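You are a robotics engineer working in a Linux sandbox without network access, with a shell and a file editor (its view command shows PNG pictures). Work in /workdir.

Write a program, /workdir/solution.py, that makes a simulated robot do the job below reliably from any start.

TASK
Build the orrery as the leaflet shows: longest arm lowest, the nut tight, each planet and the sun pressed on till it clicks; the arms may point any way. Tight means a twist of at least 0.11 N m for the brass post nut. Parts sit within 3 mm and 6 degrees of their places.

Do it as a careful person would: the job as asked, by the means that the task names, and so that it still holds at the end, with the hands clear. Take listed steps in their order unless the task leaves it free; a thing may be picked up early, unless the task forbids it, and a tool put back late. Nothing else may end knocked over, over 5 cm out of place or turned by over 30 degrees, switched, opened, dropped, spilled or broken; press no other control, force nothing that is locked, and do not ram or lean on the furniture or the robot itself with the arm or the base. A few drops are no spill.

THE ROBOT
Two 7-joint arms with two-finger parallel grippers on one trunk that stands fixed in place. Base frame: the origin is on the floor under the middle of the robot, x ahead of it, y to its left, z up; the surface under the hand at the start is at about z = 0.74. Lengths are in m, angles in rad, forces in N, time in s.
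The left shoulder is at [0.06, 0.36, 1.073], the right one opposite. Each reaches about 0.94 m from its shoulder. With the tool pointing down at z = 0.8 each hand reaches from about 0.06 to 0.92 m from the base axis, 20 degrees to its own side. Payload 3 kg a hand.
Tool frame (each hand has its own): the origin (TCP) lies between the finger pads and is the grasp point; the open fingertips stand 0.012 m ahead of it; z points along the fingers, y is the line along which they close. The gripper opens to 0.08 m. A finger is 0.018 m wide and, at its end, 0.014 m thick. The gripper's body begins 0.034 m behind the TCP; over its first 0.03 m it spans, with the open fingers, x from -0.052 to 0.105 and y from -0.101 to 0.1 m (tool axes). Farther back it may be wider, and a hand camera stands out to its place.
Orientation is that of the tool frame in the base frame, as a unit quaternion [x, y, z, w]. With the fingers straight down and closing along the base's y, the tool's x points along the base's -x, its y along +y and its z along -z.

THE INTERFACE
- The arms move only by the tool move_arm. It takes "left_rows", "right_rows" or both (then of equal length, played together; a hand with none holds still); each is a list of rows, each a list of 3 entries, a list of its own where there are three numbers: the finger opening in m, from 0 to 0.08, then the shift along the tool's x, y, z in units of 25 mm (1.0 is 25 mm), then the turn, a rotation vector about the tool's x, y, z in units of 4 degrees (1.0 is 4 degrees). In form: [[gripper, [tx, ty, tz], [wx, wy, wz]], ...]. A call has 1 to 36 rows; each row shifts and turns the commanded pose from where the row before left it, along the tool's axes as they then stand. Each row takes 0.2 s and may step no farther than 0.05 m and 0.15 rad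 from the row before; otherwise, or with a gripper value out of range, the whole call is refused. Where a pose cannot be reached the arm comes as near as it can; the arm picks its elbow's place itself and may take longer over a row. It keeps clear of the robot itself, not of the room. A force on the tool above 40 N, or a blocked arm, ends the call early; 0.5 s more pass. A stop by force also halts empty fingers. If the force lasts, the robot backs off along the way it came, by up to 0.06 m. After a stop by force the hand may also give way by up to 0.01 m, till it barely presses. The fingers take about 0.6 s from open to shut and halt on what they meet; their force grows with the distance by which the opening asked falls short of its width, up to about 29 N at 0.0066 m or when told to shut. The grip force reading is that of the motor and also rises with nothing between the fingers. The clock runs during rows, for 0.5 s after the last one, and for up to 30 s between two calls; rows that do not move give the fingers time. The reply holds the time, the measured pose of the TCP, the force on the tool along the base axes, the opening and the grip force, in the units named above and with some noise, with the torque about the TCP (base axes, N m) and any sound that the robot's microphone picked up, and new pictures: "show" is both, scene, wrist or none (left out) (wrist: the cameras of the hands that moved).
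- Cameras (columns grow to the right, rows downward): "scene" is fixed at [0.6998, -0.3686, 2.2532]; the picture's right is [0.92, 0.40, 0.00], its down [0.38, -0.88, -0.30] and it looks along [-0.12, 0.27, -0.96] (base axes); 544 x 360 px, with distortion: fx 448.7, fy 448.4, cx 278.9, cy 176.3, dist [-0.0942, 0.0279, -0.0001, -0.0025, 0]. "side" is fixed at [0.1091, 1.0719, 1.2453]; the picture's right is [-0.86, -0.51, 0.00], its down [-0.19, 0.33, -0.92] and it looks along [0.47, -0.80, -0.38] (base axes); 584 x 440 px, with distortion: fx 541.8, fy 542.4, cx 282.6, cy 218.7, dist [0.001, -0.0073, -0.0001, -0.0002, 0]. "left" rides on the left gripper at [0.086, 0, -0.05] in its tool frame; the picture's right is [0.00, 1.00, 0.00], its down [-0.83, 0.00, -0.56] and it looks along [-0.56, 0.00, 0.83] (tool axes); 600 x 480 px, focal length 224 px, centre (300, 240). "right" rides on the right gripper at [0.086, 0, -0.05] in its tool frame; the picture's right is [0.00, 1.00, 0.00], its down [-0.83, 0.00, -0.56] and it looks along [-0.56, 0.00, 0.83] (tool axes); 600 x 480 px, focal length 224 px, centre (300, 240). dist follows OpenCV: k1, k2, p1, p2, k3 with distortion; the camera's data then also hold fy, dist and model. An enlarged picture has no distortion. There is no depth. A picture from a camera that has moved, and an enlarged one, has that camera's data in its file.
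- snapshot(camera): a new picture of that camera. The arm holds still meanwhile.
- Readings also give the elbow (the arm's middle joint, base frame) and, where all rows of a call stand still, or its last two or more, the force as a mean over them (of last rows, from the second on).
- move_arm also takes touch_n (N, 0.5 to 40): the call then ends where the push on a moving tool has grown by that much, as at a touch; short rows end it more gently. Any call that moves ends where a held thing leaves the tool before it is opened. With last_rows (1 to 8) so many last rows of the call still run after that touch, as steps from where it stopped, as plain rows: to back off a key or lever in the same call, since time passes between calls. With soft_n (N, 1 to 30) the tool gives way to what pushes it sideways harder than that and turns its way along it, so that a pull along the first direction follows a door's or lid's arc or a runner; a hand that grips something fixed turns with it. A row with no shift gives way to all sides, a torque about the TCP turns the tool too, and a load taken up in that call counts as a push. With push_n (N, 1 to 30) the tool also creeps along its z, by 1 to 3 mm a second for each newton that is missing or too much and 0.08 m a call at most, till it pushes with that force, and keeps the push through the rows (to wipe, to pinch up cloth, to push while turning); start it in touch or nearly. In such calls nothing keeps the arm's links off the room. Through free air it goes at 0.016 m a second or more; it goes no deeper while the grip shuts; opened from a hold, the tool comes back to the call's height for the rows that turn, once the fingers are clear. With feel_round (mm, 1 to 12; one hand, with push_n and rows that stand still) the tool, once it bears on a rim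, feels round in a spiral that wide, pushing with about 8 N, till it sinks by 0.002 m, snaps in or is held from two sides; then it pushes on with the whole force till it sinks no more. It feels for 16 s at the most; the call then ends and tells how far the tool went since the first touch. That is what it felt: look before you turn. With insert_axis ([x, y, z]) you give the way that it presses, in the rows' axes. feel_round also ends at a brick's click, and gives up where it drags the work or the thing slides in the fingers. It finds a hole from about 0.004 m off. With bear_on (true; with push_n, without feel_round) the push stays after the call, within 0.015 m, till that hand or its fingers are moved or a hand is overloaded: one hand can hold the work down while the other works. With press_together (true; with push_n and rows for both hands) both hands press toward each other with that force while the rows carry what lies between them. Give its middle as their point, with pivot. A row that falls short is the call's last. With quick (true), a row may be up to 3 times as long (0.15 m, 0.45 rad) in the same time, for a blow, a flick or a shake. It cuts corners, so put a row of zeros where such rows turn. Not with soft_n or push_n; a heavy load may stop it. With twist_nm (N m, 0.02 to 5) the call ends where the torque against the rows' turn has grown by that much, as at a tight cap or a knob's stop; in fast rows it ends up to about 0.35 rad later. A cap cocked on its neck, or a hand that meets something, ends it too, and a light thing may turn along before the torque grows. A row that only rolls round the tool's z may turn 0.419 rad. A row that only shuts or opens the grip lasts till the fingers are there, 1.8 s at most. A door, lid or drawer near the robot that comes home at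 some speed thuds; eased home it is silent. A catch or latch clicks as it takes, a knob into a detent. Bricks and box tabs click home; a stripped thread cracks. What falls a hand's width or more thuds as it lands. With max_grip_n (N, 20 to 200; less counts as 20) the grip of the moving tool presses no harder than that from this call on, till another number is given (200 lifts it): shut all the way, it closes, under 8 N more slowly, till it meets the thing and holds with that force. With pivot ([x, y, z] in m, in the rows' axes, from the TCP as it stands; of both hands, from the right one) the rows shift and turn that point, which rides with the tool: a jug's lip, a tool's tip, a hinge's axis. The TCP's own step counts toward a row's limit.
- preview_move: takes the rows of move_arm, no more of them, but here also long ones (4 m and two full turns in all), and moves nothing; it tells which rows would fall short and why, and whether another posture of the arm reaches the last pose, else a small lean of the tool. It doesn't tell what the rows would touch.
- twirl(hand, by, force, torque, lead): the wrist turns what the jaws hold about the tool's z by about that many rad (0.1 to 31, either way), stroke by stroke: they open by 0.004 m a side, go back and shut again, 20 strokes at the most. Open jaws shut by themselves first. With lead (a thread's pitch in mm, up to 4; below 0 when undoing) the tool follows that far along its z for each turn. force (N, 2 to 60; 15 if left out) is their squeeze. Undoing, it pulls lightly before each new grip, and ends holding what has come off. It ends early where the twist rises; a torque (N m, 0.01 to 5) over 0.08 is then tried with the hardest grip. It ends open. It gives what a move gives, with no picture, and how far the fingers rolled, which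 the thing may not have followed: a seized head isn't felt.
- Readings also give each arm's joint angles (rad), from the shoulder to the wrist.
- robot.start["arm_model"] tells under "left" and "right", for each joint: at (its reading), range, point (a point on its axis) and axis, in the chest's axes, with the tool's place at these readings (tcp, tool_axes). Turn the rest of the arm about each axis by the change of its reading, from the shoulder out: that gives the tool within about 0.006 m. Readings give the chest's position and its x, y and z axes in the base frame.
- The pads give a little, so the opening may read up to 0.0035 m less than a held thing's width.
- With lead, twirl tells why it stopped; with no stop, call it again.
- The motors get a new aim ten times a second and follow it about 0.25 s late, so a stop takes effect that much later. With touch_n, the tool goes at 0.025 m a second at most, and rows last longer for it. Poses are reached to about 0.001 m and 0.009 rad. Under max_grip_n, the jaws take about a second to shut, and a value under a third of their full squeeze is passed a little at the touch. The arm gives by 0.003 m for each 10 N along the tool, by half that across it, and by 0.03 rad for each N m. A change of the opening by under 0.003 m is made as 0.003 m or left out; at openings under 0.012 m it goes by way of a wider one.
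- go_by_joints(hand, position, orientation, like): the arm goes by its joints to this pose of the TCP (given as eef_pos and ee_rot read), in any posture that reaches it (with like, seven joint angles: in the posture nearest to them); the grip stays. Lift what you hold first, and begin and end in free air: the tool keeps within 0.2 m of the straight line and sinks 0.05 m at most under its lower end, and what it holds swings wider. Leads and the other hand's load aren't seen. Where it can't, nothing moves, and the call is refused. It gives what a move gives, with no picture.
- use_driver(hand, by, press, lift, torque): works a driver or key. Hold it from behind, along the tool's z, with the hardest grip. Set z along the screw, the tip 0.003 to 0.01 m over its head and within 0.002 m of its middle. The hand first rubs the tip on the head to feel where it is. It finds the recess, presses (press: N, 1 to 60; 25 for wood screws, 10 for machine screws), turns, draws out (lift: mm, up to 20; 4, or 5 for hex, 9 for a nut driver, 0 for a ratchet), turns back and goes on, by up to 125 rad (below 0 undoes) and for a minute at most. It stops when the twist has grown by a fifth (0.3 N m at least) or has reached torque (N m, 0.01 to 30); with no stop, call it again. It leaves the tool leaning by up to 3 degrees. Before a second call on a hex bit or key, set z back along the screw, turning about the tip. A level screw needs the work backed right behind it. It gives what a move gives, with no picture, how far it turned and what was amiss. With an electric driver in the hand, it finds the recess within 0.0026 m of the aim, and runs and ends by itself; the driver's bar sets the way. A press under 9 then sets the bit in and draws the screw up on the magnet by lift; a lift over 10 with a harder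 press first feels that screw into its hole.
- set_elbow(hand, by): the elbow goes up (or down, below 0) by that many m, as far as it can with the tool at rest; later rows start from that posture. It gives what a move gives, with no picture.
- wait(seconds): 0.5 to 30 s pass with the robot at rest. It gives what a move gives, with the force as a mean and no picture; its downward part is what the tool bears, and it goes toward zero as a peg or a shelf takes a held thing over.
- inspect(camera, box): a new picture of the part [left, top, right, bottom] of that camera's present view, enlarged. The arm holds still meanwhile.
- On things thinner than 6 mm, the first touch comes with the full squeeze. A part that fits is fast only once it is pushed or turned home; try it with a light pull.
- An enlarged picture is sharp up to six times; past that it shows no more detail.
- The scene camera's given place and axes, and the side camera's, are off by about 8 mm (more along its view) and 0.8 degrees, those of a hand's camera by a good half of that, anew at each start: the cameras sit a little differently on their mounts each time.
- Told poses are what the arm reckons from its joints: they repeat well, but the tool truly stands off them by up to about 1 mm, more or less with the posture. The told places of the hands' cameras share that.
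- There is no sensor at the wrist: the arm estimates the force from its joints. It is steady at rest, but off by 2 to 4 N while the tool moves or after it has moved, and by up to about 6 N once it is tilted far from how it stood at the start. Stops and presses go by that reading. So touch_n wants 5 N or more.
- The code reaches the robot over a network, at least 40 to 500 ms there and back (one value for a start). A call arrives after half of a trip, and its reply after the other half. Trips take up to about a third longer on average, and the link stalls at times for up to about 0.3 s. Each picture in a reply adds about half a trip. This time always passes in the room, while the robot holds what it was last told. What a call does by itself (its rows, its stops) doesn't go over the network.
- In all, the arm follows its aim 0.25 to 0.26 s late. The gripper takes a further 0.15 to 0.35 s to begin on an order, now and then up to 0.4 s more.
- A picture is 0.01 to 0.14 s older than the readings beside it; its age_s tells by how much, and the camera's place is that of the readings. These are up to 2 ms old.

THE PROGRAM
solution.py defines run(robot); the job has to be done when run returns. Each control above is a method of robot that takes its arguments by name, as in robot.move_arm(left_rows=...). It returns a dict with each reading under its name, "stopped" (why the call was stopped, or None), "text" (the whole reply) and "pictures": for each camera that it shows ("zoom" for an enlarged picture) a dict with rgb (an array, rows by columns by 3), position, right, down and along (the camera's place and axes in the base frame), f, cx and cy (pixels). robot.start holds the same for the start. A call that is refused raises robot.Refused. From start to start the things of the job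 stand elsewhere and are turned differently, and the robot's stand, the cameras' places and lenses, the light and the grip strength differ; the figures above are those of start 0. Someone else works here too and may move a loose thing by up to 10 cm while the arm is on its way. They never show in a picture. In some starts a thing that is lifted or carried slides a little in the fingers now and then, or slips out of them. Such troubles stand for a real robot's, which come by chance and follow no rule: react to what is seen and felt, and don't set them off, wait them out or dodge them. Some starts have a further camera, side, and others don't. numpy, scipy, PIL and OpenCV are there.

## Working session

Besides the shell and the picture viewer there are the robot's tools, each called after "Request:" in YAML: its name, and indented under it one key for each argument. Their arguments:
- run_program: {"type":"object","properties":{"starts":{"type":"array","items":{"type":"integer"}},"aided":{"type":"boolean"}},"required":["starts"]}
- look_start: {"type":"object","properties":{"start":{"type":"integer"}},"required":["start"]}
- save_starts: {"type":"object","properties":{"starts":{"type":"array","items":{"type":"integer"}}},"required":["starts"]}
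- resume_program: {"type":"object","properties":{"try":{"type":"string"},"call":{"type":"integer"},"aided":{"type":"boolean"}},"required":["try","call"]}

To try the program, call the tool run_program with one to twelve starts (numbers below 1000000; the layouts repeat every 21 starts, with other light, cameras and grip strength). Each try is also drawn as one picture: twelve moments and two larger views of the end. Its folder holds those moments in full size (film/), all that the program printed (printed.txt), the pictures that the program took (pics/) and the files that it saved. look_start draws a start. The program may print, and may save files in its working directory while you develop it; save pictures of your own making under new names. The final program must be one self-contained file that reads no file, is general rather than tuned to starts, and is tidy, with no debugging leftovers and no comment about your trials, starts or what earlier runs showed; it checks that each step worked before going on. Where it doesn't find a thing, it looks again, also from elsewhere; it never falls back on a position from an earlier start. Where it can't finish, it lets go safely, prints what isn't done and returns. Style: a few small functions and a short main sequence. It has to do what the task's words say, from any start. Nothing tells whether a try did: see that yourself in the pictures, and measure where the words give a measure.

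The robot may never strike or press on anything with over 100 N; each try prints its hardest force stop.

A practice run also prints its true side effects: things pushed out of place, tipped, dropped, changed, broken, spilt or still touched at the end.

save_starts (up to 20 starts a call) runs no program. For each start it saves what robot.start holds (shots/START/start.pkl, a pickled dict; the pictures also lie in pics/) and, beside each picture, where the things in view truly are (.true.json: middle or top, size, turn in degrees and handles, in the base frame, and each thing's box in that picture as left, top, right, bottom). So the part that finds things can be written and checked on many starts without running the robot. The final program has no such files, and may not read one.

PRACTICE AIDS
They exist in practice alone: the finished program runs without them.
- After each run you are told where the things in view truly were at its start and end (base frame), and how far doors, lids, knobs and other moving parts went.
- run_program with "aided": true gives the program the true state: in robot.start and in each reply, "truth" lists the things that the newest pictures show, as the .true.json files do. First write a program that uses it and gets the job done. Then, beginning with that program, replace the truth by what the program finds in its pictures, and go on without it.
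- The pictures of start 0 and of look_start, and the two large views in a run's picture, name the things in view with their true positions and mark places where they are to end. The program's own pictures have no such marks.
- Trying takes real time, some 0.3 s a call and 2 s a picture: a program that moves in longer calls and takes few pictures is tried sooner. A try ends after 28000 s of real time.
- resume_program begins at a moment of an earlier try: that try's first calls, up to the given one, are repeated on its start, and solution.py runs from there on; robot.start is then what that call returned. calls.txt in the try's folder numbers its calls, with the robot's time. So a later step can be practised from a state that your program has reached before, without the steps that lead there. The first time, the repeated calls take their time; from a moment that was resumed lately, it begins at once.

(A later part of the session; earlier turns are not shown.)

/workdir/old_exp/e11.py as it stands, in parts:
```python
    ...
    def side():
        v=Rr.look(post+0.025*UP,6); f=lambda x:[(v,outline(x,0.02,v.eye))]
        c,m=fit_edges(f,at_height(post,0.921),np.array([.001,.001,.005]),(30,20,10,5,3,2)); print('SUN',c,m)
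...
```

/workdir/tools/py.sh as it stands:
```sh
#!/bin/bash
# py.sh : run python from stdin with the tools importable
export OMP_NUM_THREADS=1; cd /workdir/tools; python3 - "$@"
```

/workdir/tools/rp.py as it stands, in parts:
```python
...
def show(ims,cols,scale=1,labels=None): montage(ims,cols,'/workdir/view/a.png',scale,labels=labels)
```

View /workdir/view/a.png

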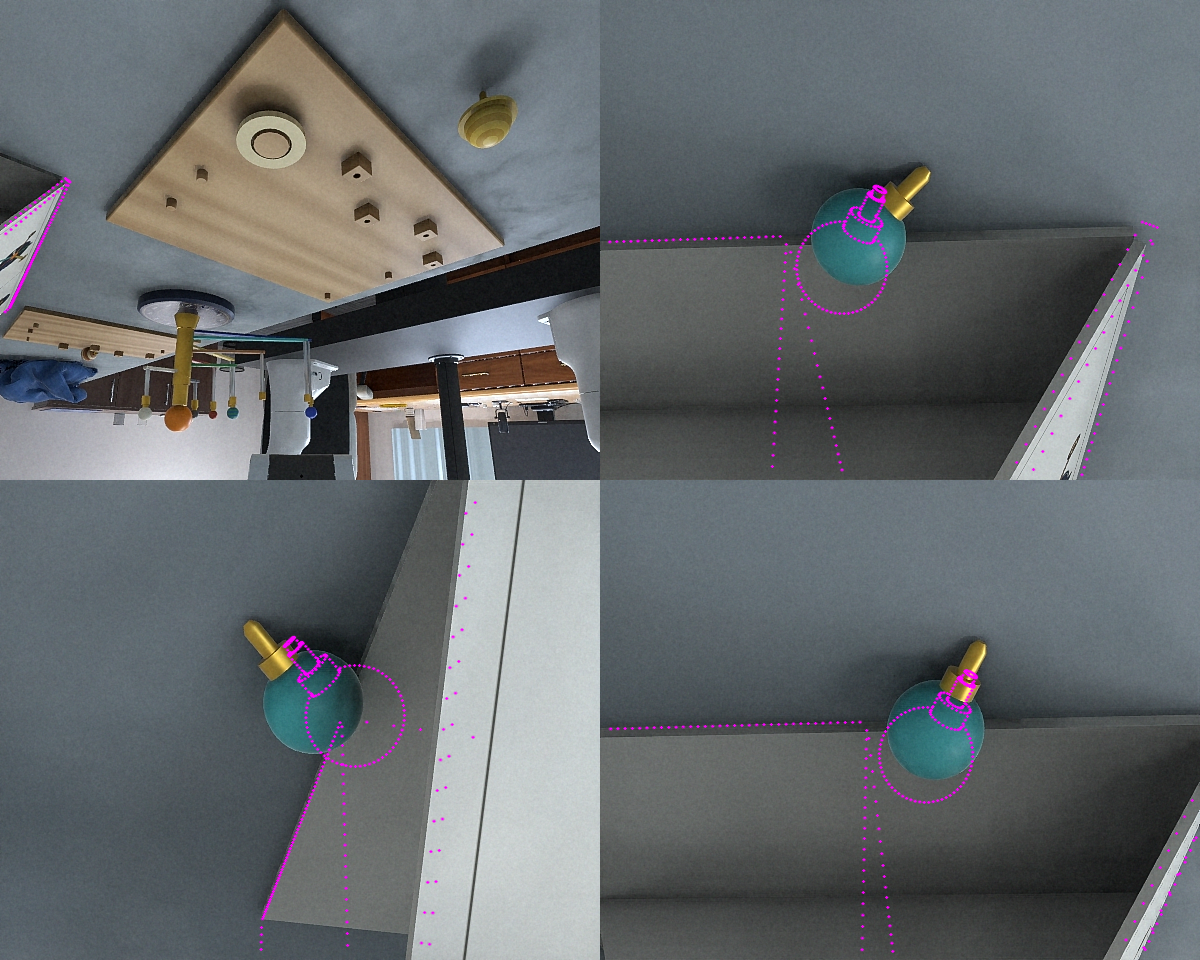

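```bash
cd /workdir; tools/py.sh <<'E'
from rp import *
import json,glob
from PIL import Image
ims=[]
for n in (0,3,8,13):
    f=f'/workdir/shots/{n}/pics/000_side.png'
    try: im=np.array(Image.open(glob.glob(f'/workdir/shots/{n}/pics/*side.png')[0]).convert('RGB')); ims.append(im)
    except Exception as e: print(n,e)
show(ims,2)
E
```

```text
(no output)
```

View /workdir/view/a.png

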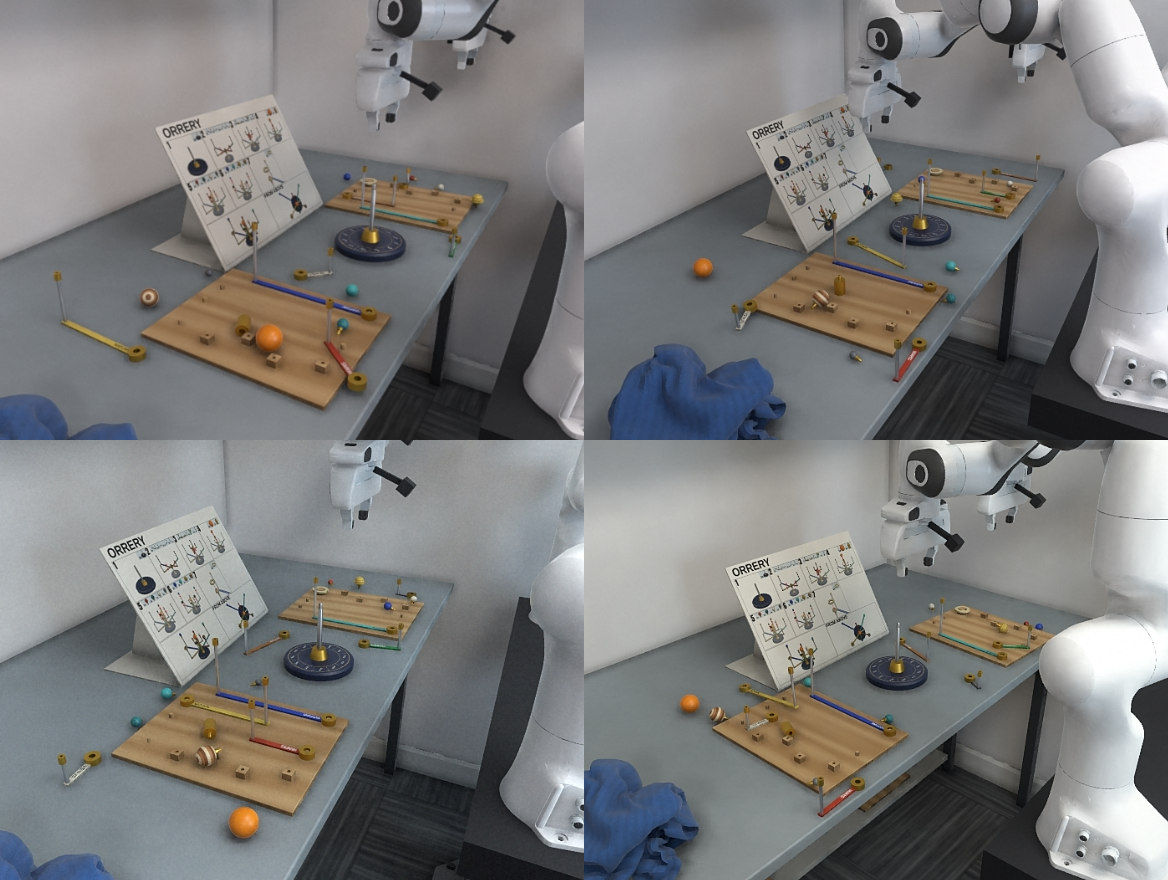

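```bash
cd /workdir && wc -l src/*.py && ls tools
```

```text
   162 src/10_geometry.py
   207 src/15_things.py
   132 src/20_view.py
   291 src/30_hand.py
    63 src/40_calib.py
   266 src/45_finding.py
   268 src/50_world.py
   248 src/60_planning.py
   336 src/70_steps.py
    78 src/90_main.py
  2051 total
brief.sh
build.sh
cal1.py
cal2.py
cal3.py
cal_left0.npy
col1.py
core.py
det1.py
det2.py
dev.py
dry.py
dry0.py
e.py
fake.py
fk.py
geo1.py
geo2.py
gist.sh
grip1.py
head1.py
head2.py
head3.py
head4.py
held.py
ik1.py
lib0.py
log.sh
mk.py
montage.py
ortho.py
pg.py
press.py
presses.py
py.sh
rl.py
rp.py
saved.py
show.py
shut.py
span.sh
stock.py
story.sh
sub.py
sv.py
t.py
t1.py
t2.py
t3.py
truth_table.py
vis0.py
wt.py
```

```bash
cd /workdir && cat src/10_geometry.py src/15_things.py
```

```text
"""Builds the orrery in the leaflet's order: the arms, the nut, the sun, the planets and the ring."""
from contextlib import suppress
from dataclasses import dataclass, field, replace
from functools import cached_property, lru_cache
from itertools import islice, product

import cv2
import numpy as np
from numpy.linalg import inv, norm
from scipy.sparse.csgraph import dijkstra
from scipy.spatial.transform import Rotation

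UP = np.array([0.0, 0.0, 1.0])
TOOL_DOWN = np.diag([-1.0, 1.0, -1.0])
CAMERA_AT = np.array([0.086, 0.0, -0.05])
CAMERA_AXES = np.array([[0.0, -0.8269, -0.5623], [1.0, 0.0, 0.0], [0.0, -0.5623, 0.8269]])
YAWS = np.arange(-180, 180, 15)

TABLE_Z, TRAY_Z = 0.740, 0.749
DIAL_HEIGHT, DIAL_RINGS = 0.019, (0.0647, 0.0446)
COLLAR_HEIGHT, SHOULDER_HEIGHT, POST_HEIGHT = 0.040, 0.129, 0.141
HUB_HEIGHT, SOCKET_HEIGHT, PEG_LENGTH, PIN_LENGTH = 0.011, 0.012, 0.011, 0.0075
NUT_HEIGHT, NUT_PIN_HEIGHT, SUN_RADIUS, SUN_FLAT = 0.030, 0.0405, 0.020, 0.0192
LIKELY, SURE = 0.5, 0.58
TORQUE = 0.2
HOVER, LEAD_IN, SKIM, RETREAT, RELEASE, ROD_OPENING = 0.06, 0.022, 0.01, 0.045, 0.009, 0.015
# how far the tool is to lean from a part's own axis, so that the hand's camera sees it go on
LEANS = {"arm": 0, "nut": 35, "sun": 20, "planet": 34, "ring": 10}

# the arm's colour, length and height, the ball's colours and radius, and the way the arm is to point
PLANETS = {"neptune": ("blue", 0.223, 0.118, "blue", 0.0105, 180),
           "uranus": ("teal", 0.199, 0.107, "teal", 0.011, -150),
           "saturn": ("yellow", 0.164, 0.094, "yellow", 0.013, 150),
           "jupiter": ("brown", 0.124, 0.080, "brown cream", 0.016, -150),
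           "mars": ("red", 0.098, 0.077, "red", 0.0075, 150),
           "earth": ("green", 0.078, 0.064, "sea shoal shore land", 0.0095, -150),
           "venus": ("white", 0.058, 0.053, "white", 0.009, 0),
           "mercury": ("grey", 0.040, 0.044, "grey", 0.007, 150)}
ORDER = [name + " arm" for name in PLANETS] + ["nut", "sun", *list(PLANETS)[4:], *list(PLANETS)[:4], "ring"]

# logarithms of red over green, of blue over green and of the lightness, against the table's; the lightness's spread
COLOURS = {"table": (0, 0, 0, 0.4), "wood": (0.25, -0.35, 0, 0.4), "paper": (0.06, -0.05, 0.35, 0.25),
           "cloth": (-0.35, 0.41, -0.5, 0.5), "navy": (-0.11, 0.35, -0.9, 0.5), "brass": (0.27, -0.93, -0.2, 0.8),
           "blue": (-0.26, 0.77, -0.45, 0.6), "teal": (-0.7, -0.02, -0.1, 0.5), "yellow": (0.21, -0.78, 0, 0.5),
           "brown": (0.41, -0.43, -0.3, 0.35), "red": (0.8, -0.2, -0.4, 0.5), "green": (-0.72, -0.52, -0.35, 0.5),
           "white": (0.08, -0.11, 0.25, 0.3), "grey": (0.045, 0.005, -0.22, 0.25), "cream": (0.12, -0.25, 0.25, 0.3),
           "orange": (0.62, -1.18, -0.3, 0.6), "sea": (-0.52, 0.32, -0.5, 0.4), "shoal": (-0.66, 0.17, -0.5, 0.4),
           "shore": (-0.7, -0.2, -0.5, 0.4), "land": (-0.62, -0.45, -0.5, 0.4),
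           "glint": (0.1, -0.53, 0.55, 0.25), "dull": (0.21, -0.6, -0.3, 0.5)}
BRASS = "brass glint dull"


class Failed(Exception):
    """A step did not work."""


class NoWay(Failed):
    """A hand cannot get where it should."""


class Missing(Failed):
    """A part cannot be found."""


class Dropped(Failed):
    """The held part has left the fingers."""


# ---------------------------------------------------------------- geometry

def unit(v):
    return v / np.maximum(norm(v, axis=-1, keepdims=True), 1e-12)


def turn(rotvecs):
    w = np.asarray(rotvecs, float)
    return Rotation.from_rotvec(w.reshape(-1, 3).copy()).as_matrix().reshape(w.shape + (3,))


def rotvec(R):
    return Rotation.from_matrix(R).as_rotvec()


def spin(degrees, axis=UP):
    return turn(np.radians(degrees)[..., None] * np.asarray(axis))


def swing(a, b):
    """The shortest turn that takes direction a to b."""
    axis = np.cross(a, b)
    return turn(unit(axis + 1e-9) * np.arctan2(norm(axis, axis=-1), (a * b).sum(-1))[..., None])


def angle(a, b):
    return np.degrees(np.arccos(np.clip((unit(a) * unit(b)).sum(-1), -1, 1)))


def heading(v):
    return np.degrees(np.arctan2(v[..., 1], v[..., 0]))


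def toward(degrees):
    a = np.radians(degrees)
    return np.stack([np.cos(a), np.sin(a), 0 * a], -1)


def tool(yaw, pitch=0.0):
    """Fingers down, the camera facing yaw; a pitch leans the fingertips that way too."""
    return spin(yaw) @ spin(pitch, [0, -1, 0]) @ TOOL_DOWN


def pose(p, R=np.eye(3)):
    """A pose as a 4 x 4 matrix, or a stack of them."""
    p = np.asarray(p, float)
    T = np.zeros(np.broadcast_shapes(p.shape[:-1], R.shape[:-2]) + (4, 4))
    T[..., :3, :3], T[..., :3, 3], T[..., 3, 3] = R, p, 1
    return T


def place(T):
    return T[..., :3, 3]


def axes(T):
    return T[..., :3, :3]


def axis(T):
    return T[..., :3, 2]


def shifted(T, by):
    return pose(place(T) + by, axes(T))


def carried(T, points):
    """Points given in the frame T, in the frame that T is given in."""
    points = np.asarray(points, float)
    return points @ np.swapaxes(axes(T), -1, -2) + (place(T)[..., None, :] if points.ndim > 1 else place(T))


def nudged(T, x, about):
    """The pose shifted by x[:3] and turned by x[3:] about a point, all in its own frame."""
    R = turn(x[..., 3:])
    return T @ pose(x[..., :3] + about - R @ about, R)


def grid(*values):
    """All combinations of the values, one column each."""
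    return [column.ravel() for column in np.meshgrid(*values, indexing="ij")]


def line(a, b):
    return np.linspace(a, b, int(np.clip(norm(b - a) / 0.0007, 3, 60)))


def circle(centre, normal, radius):
    u = unit(np.cross(normal, [0.3, 0.5, 0.8]))
    a = np.linspace(0, 2 * np.pi, int(np.clip(radius / 0.00017, 20, 80)), endpoint=False)[:, None]
    return centre + radius * (np.cos(a) * u + np.sin(a) * np.cross(normal, u))


# ---------------------------------------------------------------- things

@dataclass(eq=False)
class Solid:
    """A ball, a drum about z or a block, by its middle and its half sizes."""
    kind: str
    centre: np.ndarray
    half: np.ndarray
    colour: str = None
    bore: float = 0.0
    turned: np.ndarray = None

    def spread(self, offsets):
        return self.centre + (offsets if self.turned is None else offsets @ self.turned.T)

    def gap(self, points):
        """The distance to the surface, below 0 inside."""
        d = points - self.centre
        x, y, z = np.moveaxis(abs(d if self.turned is None else d @ self.turned), -1, 0)
        if self.kind == "ball":
            return np.sqrt(x * x + y * y + z * z) - self.half[0]
        if self.kind == "drum":
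            r = np.sqrt(x * x + y * y)
            out = [np.maximum(r - self.half[0], self.bore - r if self.bore else -1), z - self.half[2]]
        else:
            out = [x - self.half[0], y - self.half[1], z - self.half[2]]
        return np.sqrt(sum(np.maximum(o, 0) ** 2 for o in out)) + np.minimum(np.maximum.reduce(out), 0)

    def beads(self):
        """Small balls that line the surface from inside, as rows of x, y, z and radius."""
        if self.kind == "ball":
            return np.append(self.centre, self.half[0])[None]
        r = min(self.half.min(), max(0.002, 0.36 * self.half.min()))
        room = self.half - r
        cells = np.column_stack(grid(*[np.linspace(-1, 1, int(np.ceil(h / r)) + 1) for h in room]))
        cells = cells[abs(cells).max(1) == 1]
        if self.kind == "drum":
            cells[:, :2] = unit(cells[:, :2]) * abs(cells[:, :2]).max(1, keepdims=True)
        return np.column_stack([self.spread(cells * room), np.full(len(cells), r)])

    def probes(self):
        """Where its colour is to show and where not, each as points and a blur; and how much that counts."""
        r = np.sort(self.half)[1]
        if r > 0.03:
            rim = toward(np.arange(0, 360, 12))
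            rim /= abs(rim).max(1, keepdims=True) if self.kind == "block" else 1
            return [(self.spread(rim * (self.half + out) + self.half * UP), 0.004) for out in (-0.008, 0.008)], 1
        core, longest = np.zeros((1, 3)), np.eye(3)[self.half.argmax()]
        if self.bore > r / 2:
            core, r = toward(np.arange(0, 360, 30)) * (r + self.bore) / 2, (r - self.bore) / 2
        elif self.half.max() > 2 * r:
            core = np.linspace(-longest, longest, 10) * (self.half.max() - r)
        return [(self.spread(core), 0.5 * r), (self.spread(core), 1.5 * r)], min(r, 0.006) ** 2

    def edges(self, eye):
        """The curves that may show as edges from the eye."""
        d, r, h = eye - self.centre, self.half[0], self.half[2] * UP
        if self.kind == "block":
            return [self.spread(line(*self.half * np.roll([[-0.97, y, z], [0.97, y, z]], k, 1)))
                    for y, z, k in product((-1, 1), (-1, 1), range(3))]
        if self.kind == "ball":
            k = r * r / (d @ d)
            return [circle(self.centre + k * d, unit(d), r * np.sqrt(1 - k))]
        rims = [circle(self.centre + end, UP, radius) for end in (h, -h) for radius in (r, self.bore) if radius]
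        side = np.degrees(np.arccos(min(1, r / norm(d[:2]))))
        return rims + [self.centre + r * toward(heading(d) + a) + line(-0.9 * h, 0.9 * h) for a in (side, -side)]


def ball(centre, radius, colour=None):
    return Solid("ball", np.array(centre, float), np.full(3, radius), colour)


def drum(bottom, top, radius, colour=None, bore=0.0, x=0.0):
    return Solid("drum", np.array([x, 0, (bottom + top) / 2]), np.array([radius, radius, (top - bottom) / 2]),
                 colour, bore)


def block(low, high, colour=None):
    return Solid("block", np.add(low, high) / 2, abs(np.subtract(high, low)) / 2, colour)


@dataclass(eq=False)
class Thing:
    """Solids in a frame of their own, z up when built; pose is None while its place is not known."""
    name: str
    kind: str
    solids: list
    pose: np.ndarray = None
    clicked: bool = False
    fitted: bool = False
    shunned: list = field(default_factory=list)

    @cached_property
    def beads(self):
        return np.concatenate([solid.beads() for solid in self.solids])

    @cached_property
    def bounds(self):
        reach = np.array([s.half if s.turned is None else abs(s.turned) @ s.half for s in self.solids])
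        centres = np.array([s.centre for s in self.solids])
        return block((centres - reach).min(0), (centres + reach).max(0))

    def gap(self, points):
        local = carried(inv(self.pose), points)
        return np.minimum.reduce([solid.gap(local) for solid in self.solids])

    def allows(self, points):
        """Whether the points lie away from where it was looked for in vain."""
        return np.all([norm(points - wrong, axis=-1) > 0.015 for wrong in [np.zeros(3), *self.shunned]], 0)

    def at(self, T):
        return Thing(self.name, self.kind, self.solids, T)


def clearances(beads, things, most=0.03):
    """How far each row of beads stays from each thing, up to most."""
    gaps = np.full((len(things), len(beads)), most)
    low, high = (beads[..., :3] - beads[..., 3:]).min(1), (beads[..., :3] + beads[..., 3:]).max(1)
    for thing, gap in zip(things, gaps):
        middle, half = carried(thing.pose, thing.bounds.centre), abs(axes(thing.pose)) @ thing.bounds.half + most
        rows = np.flatnonzero(((low < middle + half) & (high > middle - half)).all(1))
        row, column = np.nonzero((abs(beads[rows, :, :3] - middle) < half + beads[rows, :, 3:]).all(2))
        near = beads[rows[row], column]
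        np.minimum.at(gap, rows[row], thing.gap(near[:, :3]) - near[:, 3])
    return gaps


def clearance(beads, things, most=0.03):
    return clearances(beads, things, most).min(0, initial=most)


def in_sight(eyes, points, things, skip=0.0007):
    """Whether nothing lies on the line between each eye and its point."""
    way = eyes - points
    steps = np.minimum(skip + np.linspace(0, 1, 60) ** 1.7 * 0.25, norm(way, axis=1, keepdims=True) - 0.03)
    line = points[..., None, :] + unit(way)[:, None] * steps[..., None]
    return clearance(np.concatenate([line, np.zeros_like(line[..., :1])], 2), things, 0.001) > -0.0002


def beads_at(poses, beads):
    points = carried(poses, beads[:, :3])
    return np.concatenate([points, np.broadcast_to(beads[:, 3:], points.shape[:-1] + (1,))], -1)


def gaps_at(poses, beads, things, most=0.03):
    """How far the beads stay from the things in each of the poses, up to most."""
    batches = np.array_split(poses, len(poses) * len(beads) // 100000 + 1)
    return np.concatenate([clearance(beads_at(batch, beads), things, most) for batch in batches])


def make_parts():
    """The kit's parts by name."""
    parts = [Thing("stand", "stand", [drum(0, DIAL_HEIGHT, 0.075, "navy"), drum(DIAL_HEIGHT, COLLAR_HEIGHT, 0.017),
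                                      drum(COLLAR_HEIGHT, SHOULDER_HEIGHT, 0.005),
                                      drum(SHOULDER_HEIGHT, POST_HEIGHT - 0.001, 0.0039),
                                      drum(POST_HEIGHT - 0.001, POST_HEIGHT, 0.003)])]
    for name, (colour, length, height, tints, radius, _) in PLANETS.items():
        parts.append(Thing(name + " arm", "arm", [
            drum(0, HUB_HEIGHT, 0.013, BRASS, 0.0051), block([0.013, -0.005, 0], [length + 0.005, 0.005, 0.004], colour),
            drum(0.004, height - SOCKET_HEIGHT, 0.003, x=length),
            drum(height - SOCKET_HEIGHT, height, 0.0055, BRASS, 0.0021, x=length)]))
        collar = PIN_LENGTH - PEG_LENGTH - radius
        tip, flange = collar - PIN_LENGTH, [drum(-0.0043, -0.001, 0.016)] * (name == "saturn")
        parts.append(Thing(name, "planet", [ball([0, 0, 0], radius, tints), *flange, drum(collar, 0.001 - radius, 0.004, BRASS),
                                            drum(tip + 0.002, collar, 0.002, BRASS), drum(tip, tip + 0.002, 0.0014)]))
    parts += [Thing("nut", "nut", [drum(0, NUT_HEIGHT, 0.0108, BRASS), drum(NUT_HEIGHT, NUT_PIN_HEIGHT - 0.001, 0.003, BRASS)]),
              Thing("sun", "sun", [ball([0, 0, 0], SUN_RADIUS, "orange")]),
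              Thing("ring", "ring", [drum(-0.002, 0.002, 0.0225, "cream", 0.01335)])]
    return {part.name: part for part in parts}


def make_room(front, wall):
    """The table, the wall, which leaves room for the shoulder, the shelf, and the robot's own platform and mast."""
    wall = min(wall, -0.528)
    return Thing("room", "room", [block([front, wall, 0.6], [front + 0.8, 1.6, TABLE_Z]),
                                  block([-1, wall - 0.3, 0], [2, wall, 2]),
                                  block([front + 0.44, wall, 1.38], [2, 1.6, 2]),
                                  block([front + 0.58, wall, 1.26], [2, 1.6, 2]),
                                  block([-0.2, -0.48, 0.6], [0.17, 0.48, TABLE_Z]), drum(0.6, 2, 0.03, x=-0.163)], np.eye(4))


def make_props():
    """What else lies on the table: a tray on each side, the leaflet and a cloth."""
    props, top = [], TRAY_Z - TABLE_Z
    for name, side in (("left tray", 1), ("right tray", -1)):
        posts = [(-0.1245, 0.06, 0.008), (-0.06, 0.085, 0.008), (0, 0.06, 0.008), (0.055, 0.089, 0.008), (-0.13, 0, 0.004),
                 (0.13, 0, 0.004), (0.13, -0.05, 0.004), (-0.13, -0.1, 0.004), (0.122, 0.074, 0.007 - 0.004 * side)]
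        props.append(Thing(name, "tray", [block([-0.159, -0.124, 0], [0.159, 0.124, top], "wood")] + [
            block([x - w, side * y - w, top], [x + w, side * y + w, top + 0.013]) for x, y, w in posts]))
    sheet = Solid("block", np.array([0.0705, 0, 0.133]), np.array([0.1505, 0.21, 0.002]), "paper", turned=spin(-62, [0, 1, 0]))
    return props + [Thing("leaflet", "leaflet", [sheet, block([0.09, -0.21, 0], [0.2, 0.21, 0.17])]),
                    Thing("cloth", "cloth", [drum(0, 0.06, 0.11, "cloth"), drum(0, 0.035, 0.125), drum(0, 0.085, 0.09)])]


@lru_cache(maxsize=None)
def gripper(millimetres):
    """The gripper at that opening, in the tool's frame, fingers first."""
    w = millimetres / 2000
    fingers = [block([-x, side * w, back], [x, side * (w + thick), front]) for side in (1, -1) for x, thick, back, front
               in ((0.009, 0.015, 0.001, 0.0116), (0.0098, 0.018, -0.012, 0.003), (0.0105, 0.0245, -0.036, -0.010))]
    body = [block([-0.0195, -0.102, -0.06], [0.0195, 0.102, -0.034]), block([-0.024, -0.104, -0.106], [0.024, 0.104, -0.048]),
            block([-0.054, -0.018, -0.084], [-0.02, 0.018, -0.0435]), drum(-0.172, -0.104, 0.047),
            block([-0.03, -0.09, -0.142], [0.03, 0.09, -0.112]), block([0.02, -0.014, -0.1], [0.085, 0.014, -0.07]),
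            Solid("block", np.array([0.0905, 0, -0.0645]), np.array([0.0145, 0.0145, 0.0145]), turned=spin(42, [0, 1, 0]))]
    return Thing("gripper", "gripper", fingers + body)
```

```bash
cd /workdir && cat src/30_hand.py
```

```text
# ---------------------------------------------------------------- the hands

class Linkage:
    """The joints of one arm; postures come in stacks, one to a row."""

    def __init__(self, start, side):
        model = start["arm_model"][side]
        chest, frame = np.array(start["chest position"]), np.array(start["chest axes"])
        self.zero, self.limits = np.array(model["at"]), np.array(model["range"]).T
        self.points = chest + np.array(model["point"] + [model["tcp"]]) @ frame
        self.axes = unit(np.array(model["axis"]) @ frame)
        self.tool = (np.array(model["tool_axes"]) @ frame).T
        self.sense = -np.sign(self.axes[0, 2])

    def forward(self, q):
        """The joints' points and axes, and the tool's pose."""
        R, points, pivots = np.eye(3)[None], [np.tile(self.points[0], (len(q), 1))], []
        for k, step in enumerate(turn((q - self.zero).T[..., None] * self.axes[:, None])):
            R = R @ step
            pivots.append(R @ self.axes[k])
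            points.append(points[-1] + R @ (self.points[k + 1] - self.points[k]))
        return np.stack(points[:7], 1), np.stack(pivots, 1), pose(points[7], R @ self.tool)

    def solve(self, poses):
        """Postures with the elbow upright for these poses, and how far they stay off the joints' ends."""
        bearing = np.radians(heading(place(poses) - 0.2 * axis(poses) - self.points[0]))
        twist = np.arctan2(-poses[:, 1, 0] - poses[:, 0, 1], poses[:, 1, 1] - poses[:, 0, 0])
        q = np.tile([0, 0, 0, 2.0, 0, 1.1, 0], (len(poses), 1))
        q[:, 0], q[:, 6] = -self.sense * bearing, self.sense * (twist - bearing)
        for _ in range(20):
            points, pivots, now = self.forward(q)
            miss = np.hstack([place(poses) - place(now), 0.2 * rotvec(axes(poses @ inv(now)))])
            slope = np.concatenate([np.cross(pivots, place(now)[:, None] - points), 0.2 * pivots], 2)
            slope[:, 2] = 0
            step = np.linalg.solve(slope @ slope.transpose(0, 2, 1) + 1e-4 * np.eye(7), slope @ miss[..., None])[..., 0]
            q = q + step / np.maximum(1, abs(step).max(1, keepdims=True) / 0.4)
        middle = self.limits.mean(0)
        q = (q - middle + np.pi) % (2 * np.pi) - np.pi + middle
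        room = np.column_stack([q - self.limits[0], self.limits[1] - q, q[:, 3] - 0.6, 2.0 - abs(q[:, 4])]).min(1)
        return q, np.where(norm(miss, axis=1) < 0.001, room, -1)

    def beads(self, q):
        """Balls round the links from the upper arm to the wrist, and the tool's pose."""
        points, pivots, T = self.forward(q)
        shoulder, bend, elbow, wrist = points.transpose(1, 0, 2)[1:5]
        back, side = self.sense * pivots[:, 4], -self.sense * pivots[:, 5]
        balls = [(shoulder + part * (bend - shoulder), 0.09) for part in (0.25, 0.5, 0.75, 1)]
        balls += [(shoulder + aside * pivots[:, 1], 0.095) for aside in (-0.05, 0.05)]
        balls += [(elbow, 0.11), (wrist + 0.38 * back, 0.09), (wrist + 0.29 * back, 0.07),
                  (wrist + 0.21 * back + 0.02 * side, 0.07), (wrist + 0.11 * back + 0.07 * side, 0.055),
                  (wrist + 0.07 * side, 0.07), (wrist, 0.068)]
        balls += [(place(T) - depth * axis(T), 0.053) for depth in (0.185, 0.22, 0.255)]
        return np.stack([np.column_stack([centre, np.full(len(q), r)]) for centre, r in balls], 1), T


class Hand:
    """One arm with its gripper and its camera."""

    def __init__(self, robot, side, world):
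        self.robot, self.side, self.world = robot, side, world
        self.sign = 1 if side == "left" else -1
        self.linkage = Linkage(robot.start, side)
        self.home = pose([0.34, 0.38 * self.sign, 1.12], tool(0))
        self.mount, self.cast = np.zeros(6), np.zeros(2)
        self.other = self.held = self.grasp = None
        self.read(robot.start)
        self.aim, self.opening = self.pose, min(self.width, 0.08)
        self.parked = self.body(self.linkage.solve(self.home[None])[0][0])

    def read(self, reply):
        self.pose = pose(reply[self.side + "_eef_pos"], Rotation.from_quat(reply[self.side + "_ee_rot"]).as_matrix())
        self.width = reply[self.side + "_gripper_width"]
        self.joints = np.array(reply[self.side + "_joint angles"])
        self.force = np.array(reply[self.side + "_contact_force"])
        if self.held:
            self.held.pose = self.pose @ self.grasp

    def call(self, control, **arguments):
        """Works one of the robot's controls for this hand; tells why it stopped early, if it did."""
        try:
            reply = getattr(self.robot, control)(**arguments)
        except self.robot.Refused as refusal:
            self.aim = self.pose
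            raise NoWay(f"the {self.side} arm: {refusal}") from None
        self.world.told += reply["text"]
        for hand in (self, self.other):
            hand.read(reply)
        if reply["stopped"] or norm(place(self.aim) - place(self.pose)) > 0.02:
            self.aim = self.pose
        for hand in (self, self.other):
            if hand.held and (hand.width < 0.002 or hand is self and "left the tool" in (reply["stopped"] or "")):
                part, hand.held, hand.opening = hand.held, None, 0.03
                raise Dropped(f"the {part.name} has left the fingers")
        return reply["stopped"]

    def body(self, q=None, opening=None):
        """The arm and its gripper as things to keep clear of."""
        beads, T = self.linkage.beads((self.joints if q is None else q)[None])
        base = [ball(self.linkage.points[0] - depth * UP, 0.1) for depth in (0, 0.12, 0.24)]
        return [Thing("arm", "robot", [ball(b[:3], b[3]) for b in beads[0]] + base, np.eye(4)),
                gripper(round(1000 * (self.width if opening is None else opening))).at(T[0])]

    def obstacles(self):
        return [thing for thing in self.world.things() if thing is not self.held] + self.other.body()

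    def check(self, poses, opening, things, load=None):
        """Postures for these poses, and by how much each is clear of the things; -1 where it is out of reach."""
        beads = gripper(round(1000 * opening)).beads
        gaps = gaps_at(poses, beads if load is None else np.vstack([beads, load]), things)
        q, free = np.zeros((len(poses), 7)), np.flatnonzero(gaps > 0)
        if len(free):
            q[free], room = self.linkage.solve(poses[free])
            links = clearance(self.linkage.beads(q[free])[0], things)
            gaps[free] = np.where(room > 0.06, np.minimum.reduce([gaps[free], links, room / 20]), -1)
        return q, gaps

    def check_way(self, goals, way, opening, things, least):
        """Like check, but for the whole straight way from each goal back to goal + way; only those over least count."""
        q, gaps = self.check(goals, opening, things)
        for part in np.linspace(1, 0, int(norm(way, axis=-1).max() / 0.018) + 2)[:-1]:
            left = np.flatnonzero(gaps > least)
            if len(left):
                gaps[left] = np.minimum(gaps[left], self.check(shifted(goals, part * way)[left], opening, things)[1])
        return q, gaps

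    def load(self):
        return beads_at(self.grasp, self.held.beads) if self.held else None

    def gaps(self, postures, things):
        """How far the arm with its load stays from each thing in these postures; and the tool's poses."""
        links, poses = self.linkage.beads(postures)
        beads = gripper(round(1000 * self.width)).beads
        beads = beads_at(poses, np.vstack([beads, self.load()]) if self.held else beads)
        return np.minimum(clearances(beads, things), clearances(links, things)), poses

    def stops(self, goal, spare):
        """Poses to go by, with their postures and costs: the present one, the goal, some round both and spare ones by chance.

        A load is to stay over the table."""
        steps = [rise * UP for rise in (0.04, 0.09, 0.15, 0.23, 0.32)]
        steps += [0.07 * toward(a) + rise * UP for a in range(0, 360, 60) for rise in (0.01, 0.16)]
        half = pose((place(self.pose) + place(goal)) / 2 * [0.85, 1, 0] + 1.08 * UP, tool(-20 * self.sign))
        stops = [self.pose, goal, half, self.home] + [shifted(end, step) for end in (self.pose, goal) for step in steps]
        random = self.world.random
        for end in (self.pose, goal):
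            x = random.normal([0, 0, -0.06, 0, 0, 0], [0.06, 0.06, 0.06, 0.2, 0.2, 0.4], (spare, 6)) * random.random((spare, 1))
            stops += list(shifted(nudged(end, x, np.zeros(3)), 0.15 * random.random((spare, 1)) ** 2 * UP))
        stops = np.array(stops)
        q, room = self.linkage.solve(stops)
        q[0], room[0] = self.joints, 1
        costs = np.array([0, 0, 0.5, 0.5] + [0.2 + 8 * norm(step[:2]) for step in steps] * 2 + [0.8] * 2 * spare)
        if self.held:
            costs += 2 * (carried(stops @ self.grasp, self.held.bounds.centre)[:, 0] < self.world.corner[0] + 0.05)
        return stops, q, np.where(room > 0.03, costs, np.inf)

    def route(self, goal, barred, spare):
        """The shortest way to the goal that keeps clear, by more the farther from both ends; as poses with postures."""
        things, (stops, q, costs) = self.obstacles(), self.stops(goal, spare)
        at_ends = np.clip(self.gaps(q[:2], things)[0], [-1, -0.004], 0.004)

        def clear(postures):
            gaps, poses = self.gaps(postures, things)
            gone = norm(carried(poses, CAMERA_AT * [[0], [1]]) - carried(stops[:2], CAMERA_AT * [[0], [1]])[:, None], axis=-1).max(-1)
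            return (gaps > np.minimum((at_ends[..., None] + 0.15 * gone).min(1), 0.018) - 0.001).all(0)

        apart, passed = abs(q[:, None] - q).max(2), set()
        costs = np.where(clear(q), costs, np.inf) + 0.3 * apart + 3 * norm(place(stops)[:, None] - place(stops), axis=2) + 0.01
        for start, end in barred:
            costs[np.ix_(abs(q - start).max(1) < 0.4, abs(q - end).max(1) < 0.4)] = np.inf
        for _ in range(250):
            before, way = dijkstra(costs, indices=0, return_predecessors=True)[1], [1]
            if before[1] < 0:
                break
            while way[0]:
                way.insert(0, before[way[0]])
            for a, b in zip(way, way[1:]):
                if (a, b) not in passed and not clear(np.linspace(q[a], q[b], int(apart[a, b] / 0.04) + 3)).all():
                    costs[a, b] = np.inf
                    costs[:, b] += 0.03
                    break
                passed.add((a, b))
            else:
                return list(zip(stops[way[1:]], q[way[1:]]))
        return []

    def swing_to(self, goal, q, longest=0.9):
        """Goes by the joints in short legs, for on a long one the tool may swing wide; by rows where that is refused."""
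        postures = np.linspace(self.joints, q, int(abs(q - self.joints).max() / longest) + 2)[1:]
        for T, posture in zip([*self.linkage.forward(postures)[2][:-1], goal], postures):
            try:
                self.aim = T
                stopped = self.call("go_by_joints", hand=self.side, position=place(T).tolist(), like=posture.tolist(),
                                    orientation=Rotation.from_matrix(axes(T)).as_quat().tolist())
            except NoWay:
                stopped = self.swing_to(T, posture, longest / 2) if longest > 0.5 else self.move(T, 0.06)
            if stopped:
                raise Failed(f"the {self.side} arm was stopped: {stopped}")
            if norm(place(self.pose) - place(T)) > 0.005:
                raise NoWay(f"the {self.side} arm falls short")

    def travel(self, goal):
        """Goes through free air to the goal; by another way where the robot does not go along."""
        barred = []
        for spare in (0, 30, 60, 60):
            way = self.route(goal, barred, spare)
            try:
                for stop, q in way:
                    self.swing_to(stop, q)
                if way:
                    return
            except NoWay:
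                barred.append((self.joints, q))
        raise NoWay(f"the {self.side} hand finds no clear way to {np.round(place(goal), 3)}")

    def travel_to_one(self, poses):
        """Goes to the first of these poses that it can get to."""
        for goal in islice(poses, 6):
            with suppress(NoWay):
                return self.travel(goal)
        raise NoWay(f"the {self.side} hand finds no room")

    def roomy(self, poses):
        """Those of the poses in which the hand and its load are well clear of everything."""
        return poses[self.check(poses, self.width, self.obstacles(), self.load())[1] > 0.018]

    def park(self):
        """Gets out of the other hand's way: to its home, or with a part in the fingers to low over its tray."""
        spot = place(self.world.props[self.sign < 0].pose) + [0.03, 0.05 * self.sign, 0] if self.held else place(self.home)
        if not self.held and norm(place(self.pose) - spot) > 0.02:
            self.travel(self.home)
        if self.held and norm((place(self.pose) - spot)[:2]) > 0.02:
            heights, turned = grid(np.arange(0.07, 0.36, 0.04), [0, 45, -45, 90, -90, 180])
            self.travel_to_one(self.roomy(pose(spot + heights[:, None] * UP, spin(turned) @ axes(self.pose))))

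    def play(self, poses, **options):
        """Goes through the poses, in the steps that the robot resolves; tells why it stopped early, if it did."""
        rows = []
        for T in poses:
            step = inv(self.aim) @ T
            shift, twist = np.round(place(step), 4), 2 * np.round(rotvec(axes(step)) / 2, 4)
            rows.append([self.opening, (shift / 0.025).tolist(), (twist / np.radians(4)).tolist()])
            self.aim = self.aim @ pose(shift, turn(twist))
        return self.call("move_arm", **{self.side + "_rows": rows}, **options)

    def move(self, goal, speed=0.1, **options):
        """A short straight move."""
        way, twist = place(goal) - place(self.aim), rotvec(axes(goal @ inv(self.aim)))
        n = min(36, int(max(norm(way) / (0.2 * speed), norm(twist) / 0.06)) + 1)
        parts = np.arange(1, n + 1)[:, None] / n
        return self.play(pose(place(self.aim) + parts * way, turn(parts * twist) @ axes(self.aim)), **options)

    def grip(self, opening):
        self.opening = float(np.clip(opening, 0, 0.08))
        self.play([self.aim] * 2)

    def let_go(self):
        """Opens a little and draws the fingers back."""
        self.held = None
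        self.grip(max(self.width + RELEASE + 0.002, ROD_OPENING))
        self.move(shifted(self.aim, -RETREAT * axis(self.aim)), 0.06)

    def look(self, point, span):
        """A picture, enlarged so that it shows about that span round the point."""
        v = carried(inv(self.pose @ pose(CAMERA_AT, CAMERA_AXES) @ pose(self.mount[:3])), point)
        half = np.array([300, 240]) * np.clip(223.5 * span * norm(v) / v[2] ** 2 / 480, 1 / 6, 1)
        middle = np.clip([300, 240] + 223.5 * v[:2] / v[2], half, [600, 480] - half)
        box = [int(round(b)) for b in (*(middle - half), *(middle + half))]
        return View(self.robot.inspect(camera=self.side, box=box)["pictures"]["zoom"], self, point)

    def viewpoints(self, point, elevation, distance, things, yaw=None, unlike=None):
        """Poses with a clear view of the point, the best first: about as wished, or well apart from the eye unlike."""
        yaws, elevations, distances, raised = grid(YAWS, np.arange(90, 0, -10), distance * np.array([1, 1.25, 1.6]), [0, 14, 28])
        R = tool(yaws, 55.8 - elevations + raised)
        eyes = point - distances[:, None] * (spin(yaws) @ spin(elevations, [0, 1, 0]))[..., 0]
        poses = pose(eyes - R @ CAMERA_AT, R)
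        costs = abs(elevations - elevation) / 15 + 5 * (distances / distance - 1) + abs(raised - 14) / 40
        costs += norm(rotvec(axes(poses @ inv(self.pose))), axis=1) / 2 + norm(place(poses) - place(self.pose), axis=1)
        costs += self.world.jitter(len(costs))
        if yaw is not None:
            costs += angle(toward(yaws), toward(yaw)) / 15
        if unlike is not None:
            costs += np.maximum(abs(angle(eyes - point, unlike - point) - 90) - 25, 0) / 8
        for batch in np.array_split(np.argsort(costs)[:1200], 12):
            batch = batch[self.check(poses[batch], self.width, things, self.load())[1] > 0.018]
            yield from poses[batch[in_sight(eyes[batch], point, [t for t in things if t.kind != "unseen"], 0.028)][:3]]

    def face(self, point, elevation, distance, **wishes):
        """Brings the camera to a clear view of the point."""
        self.travel_to_one(self.viewpoints(point, elevation, distance, self.obstacles(), **wishes))
```

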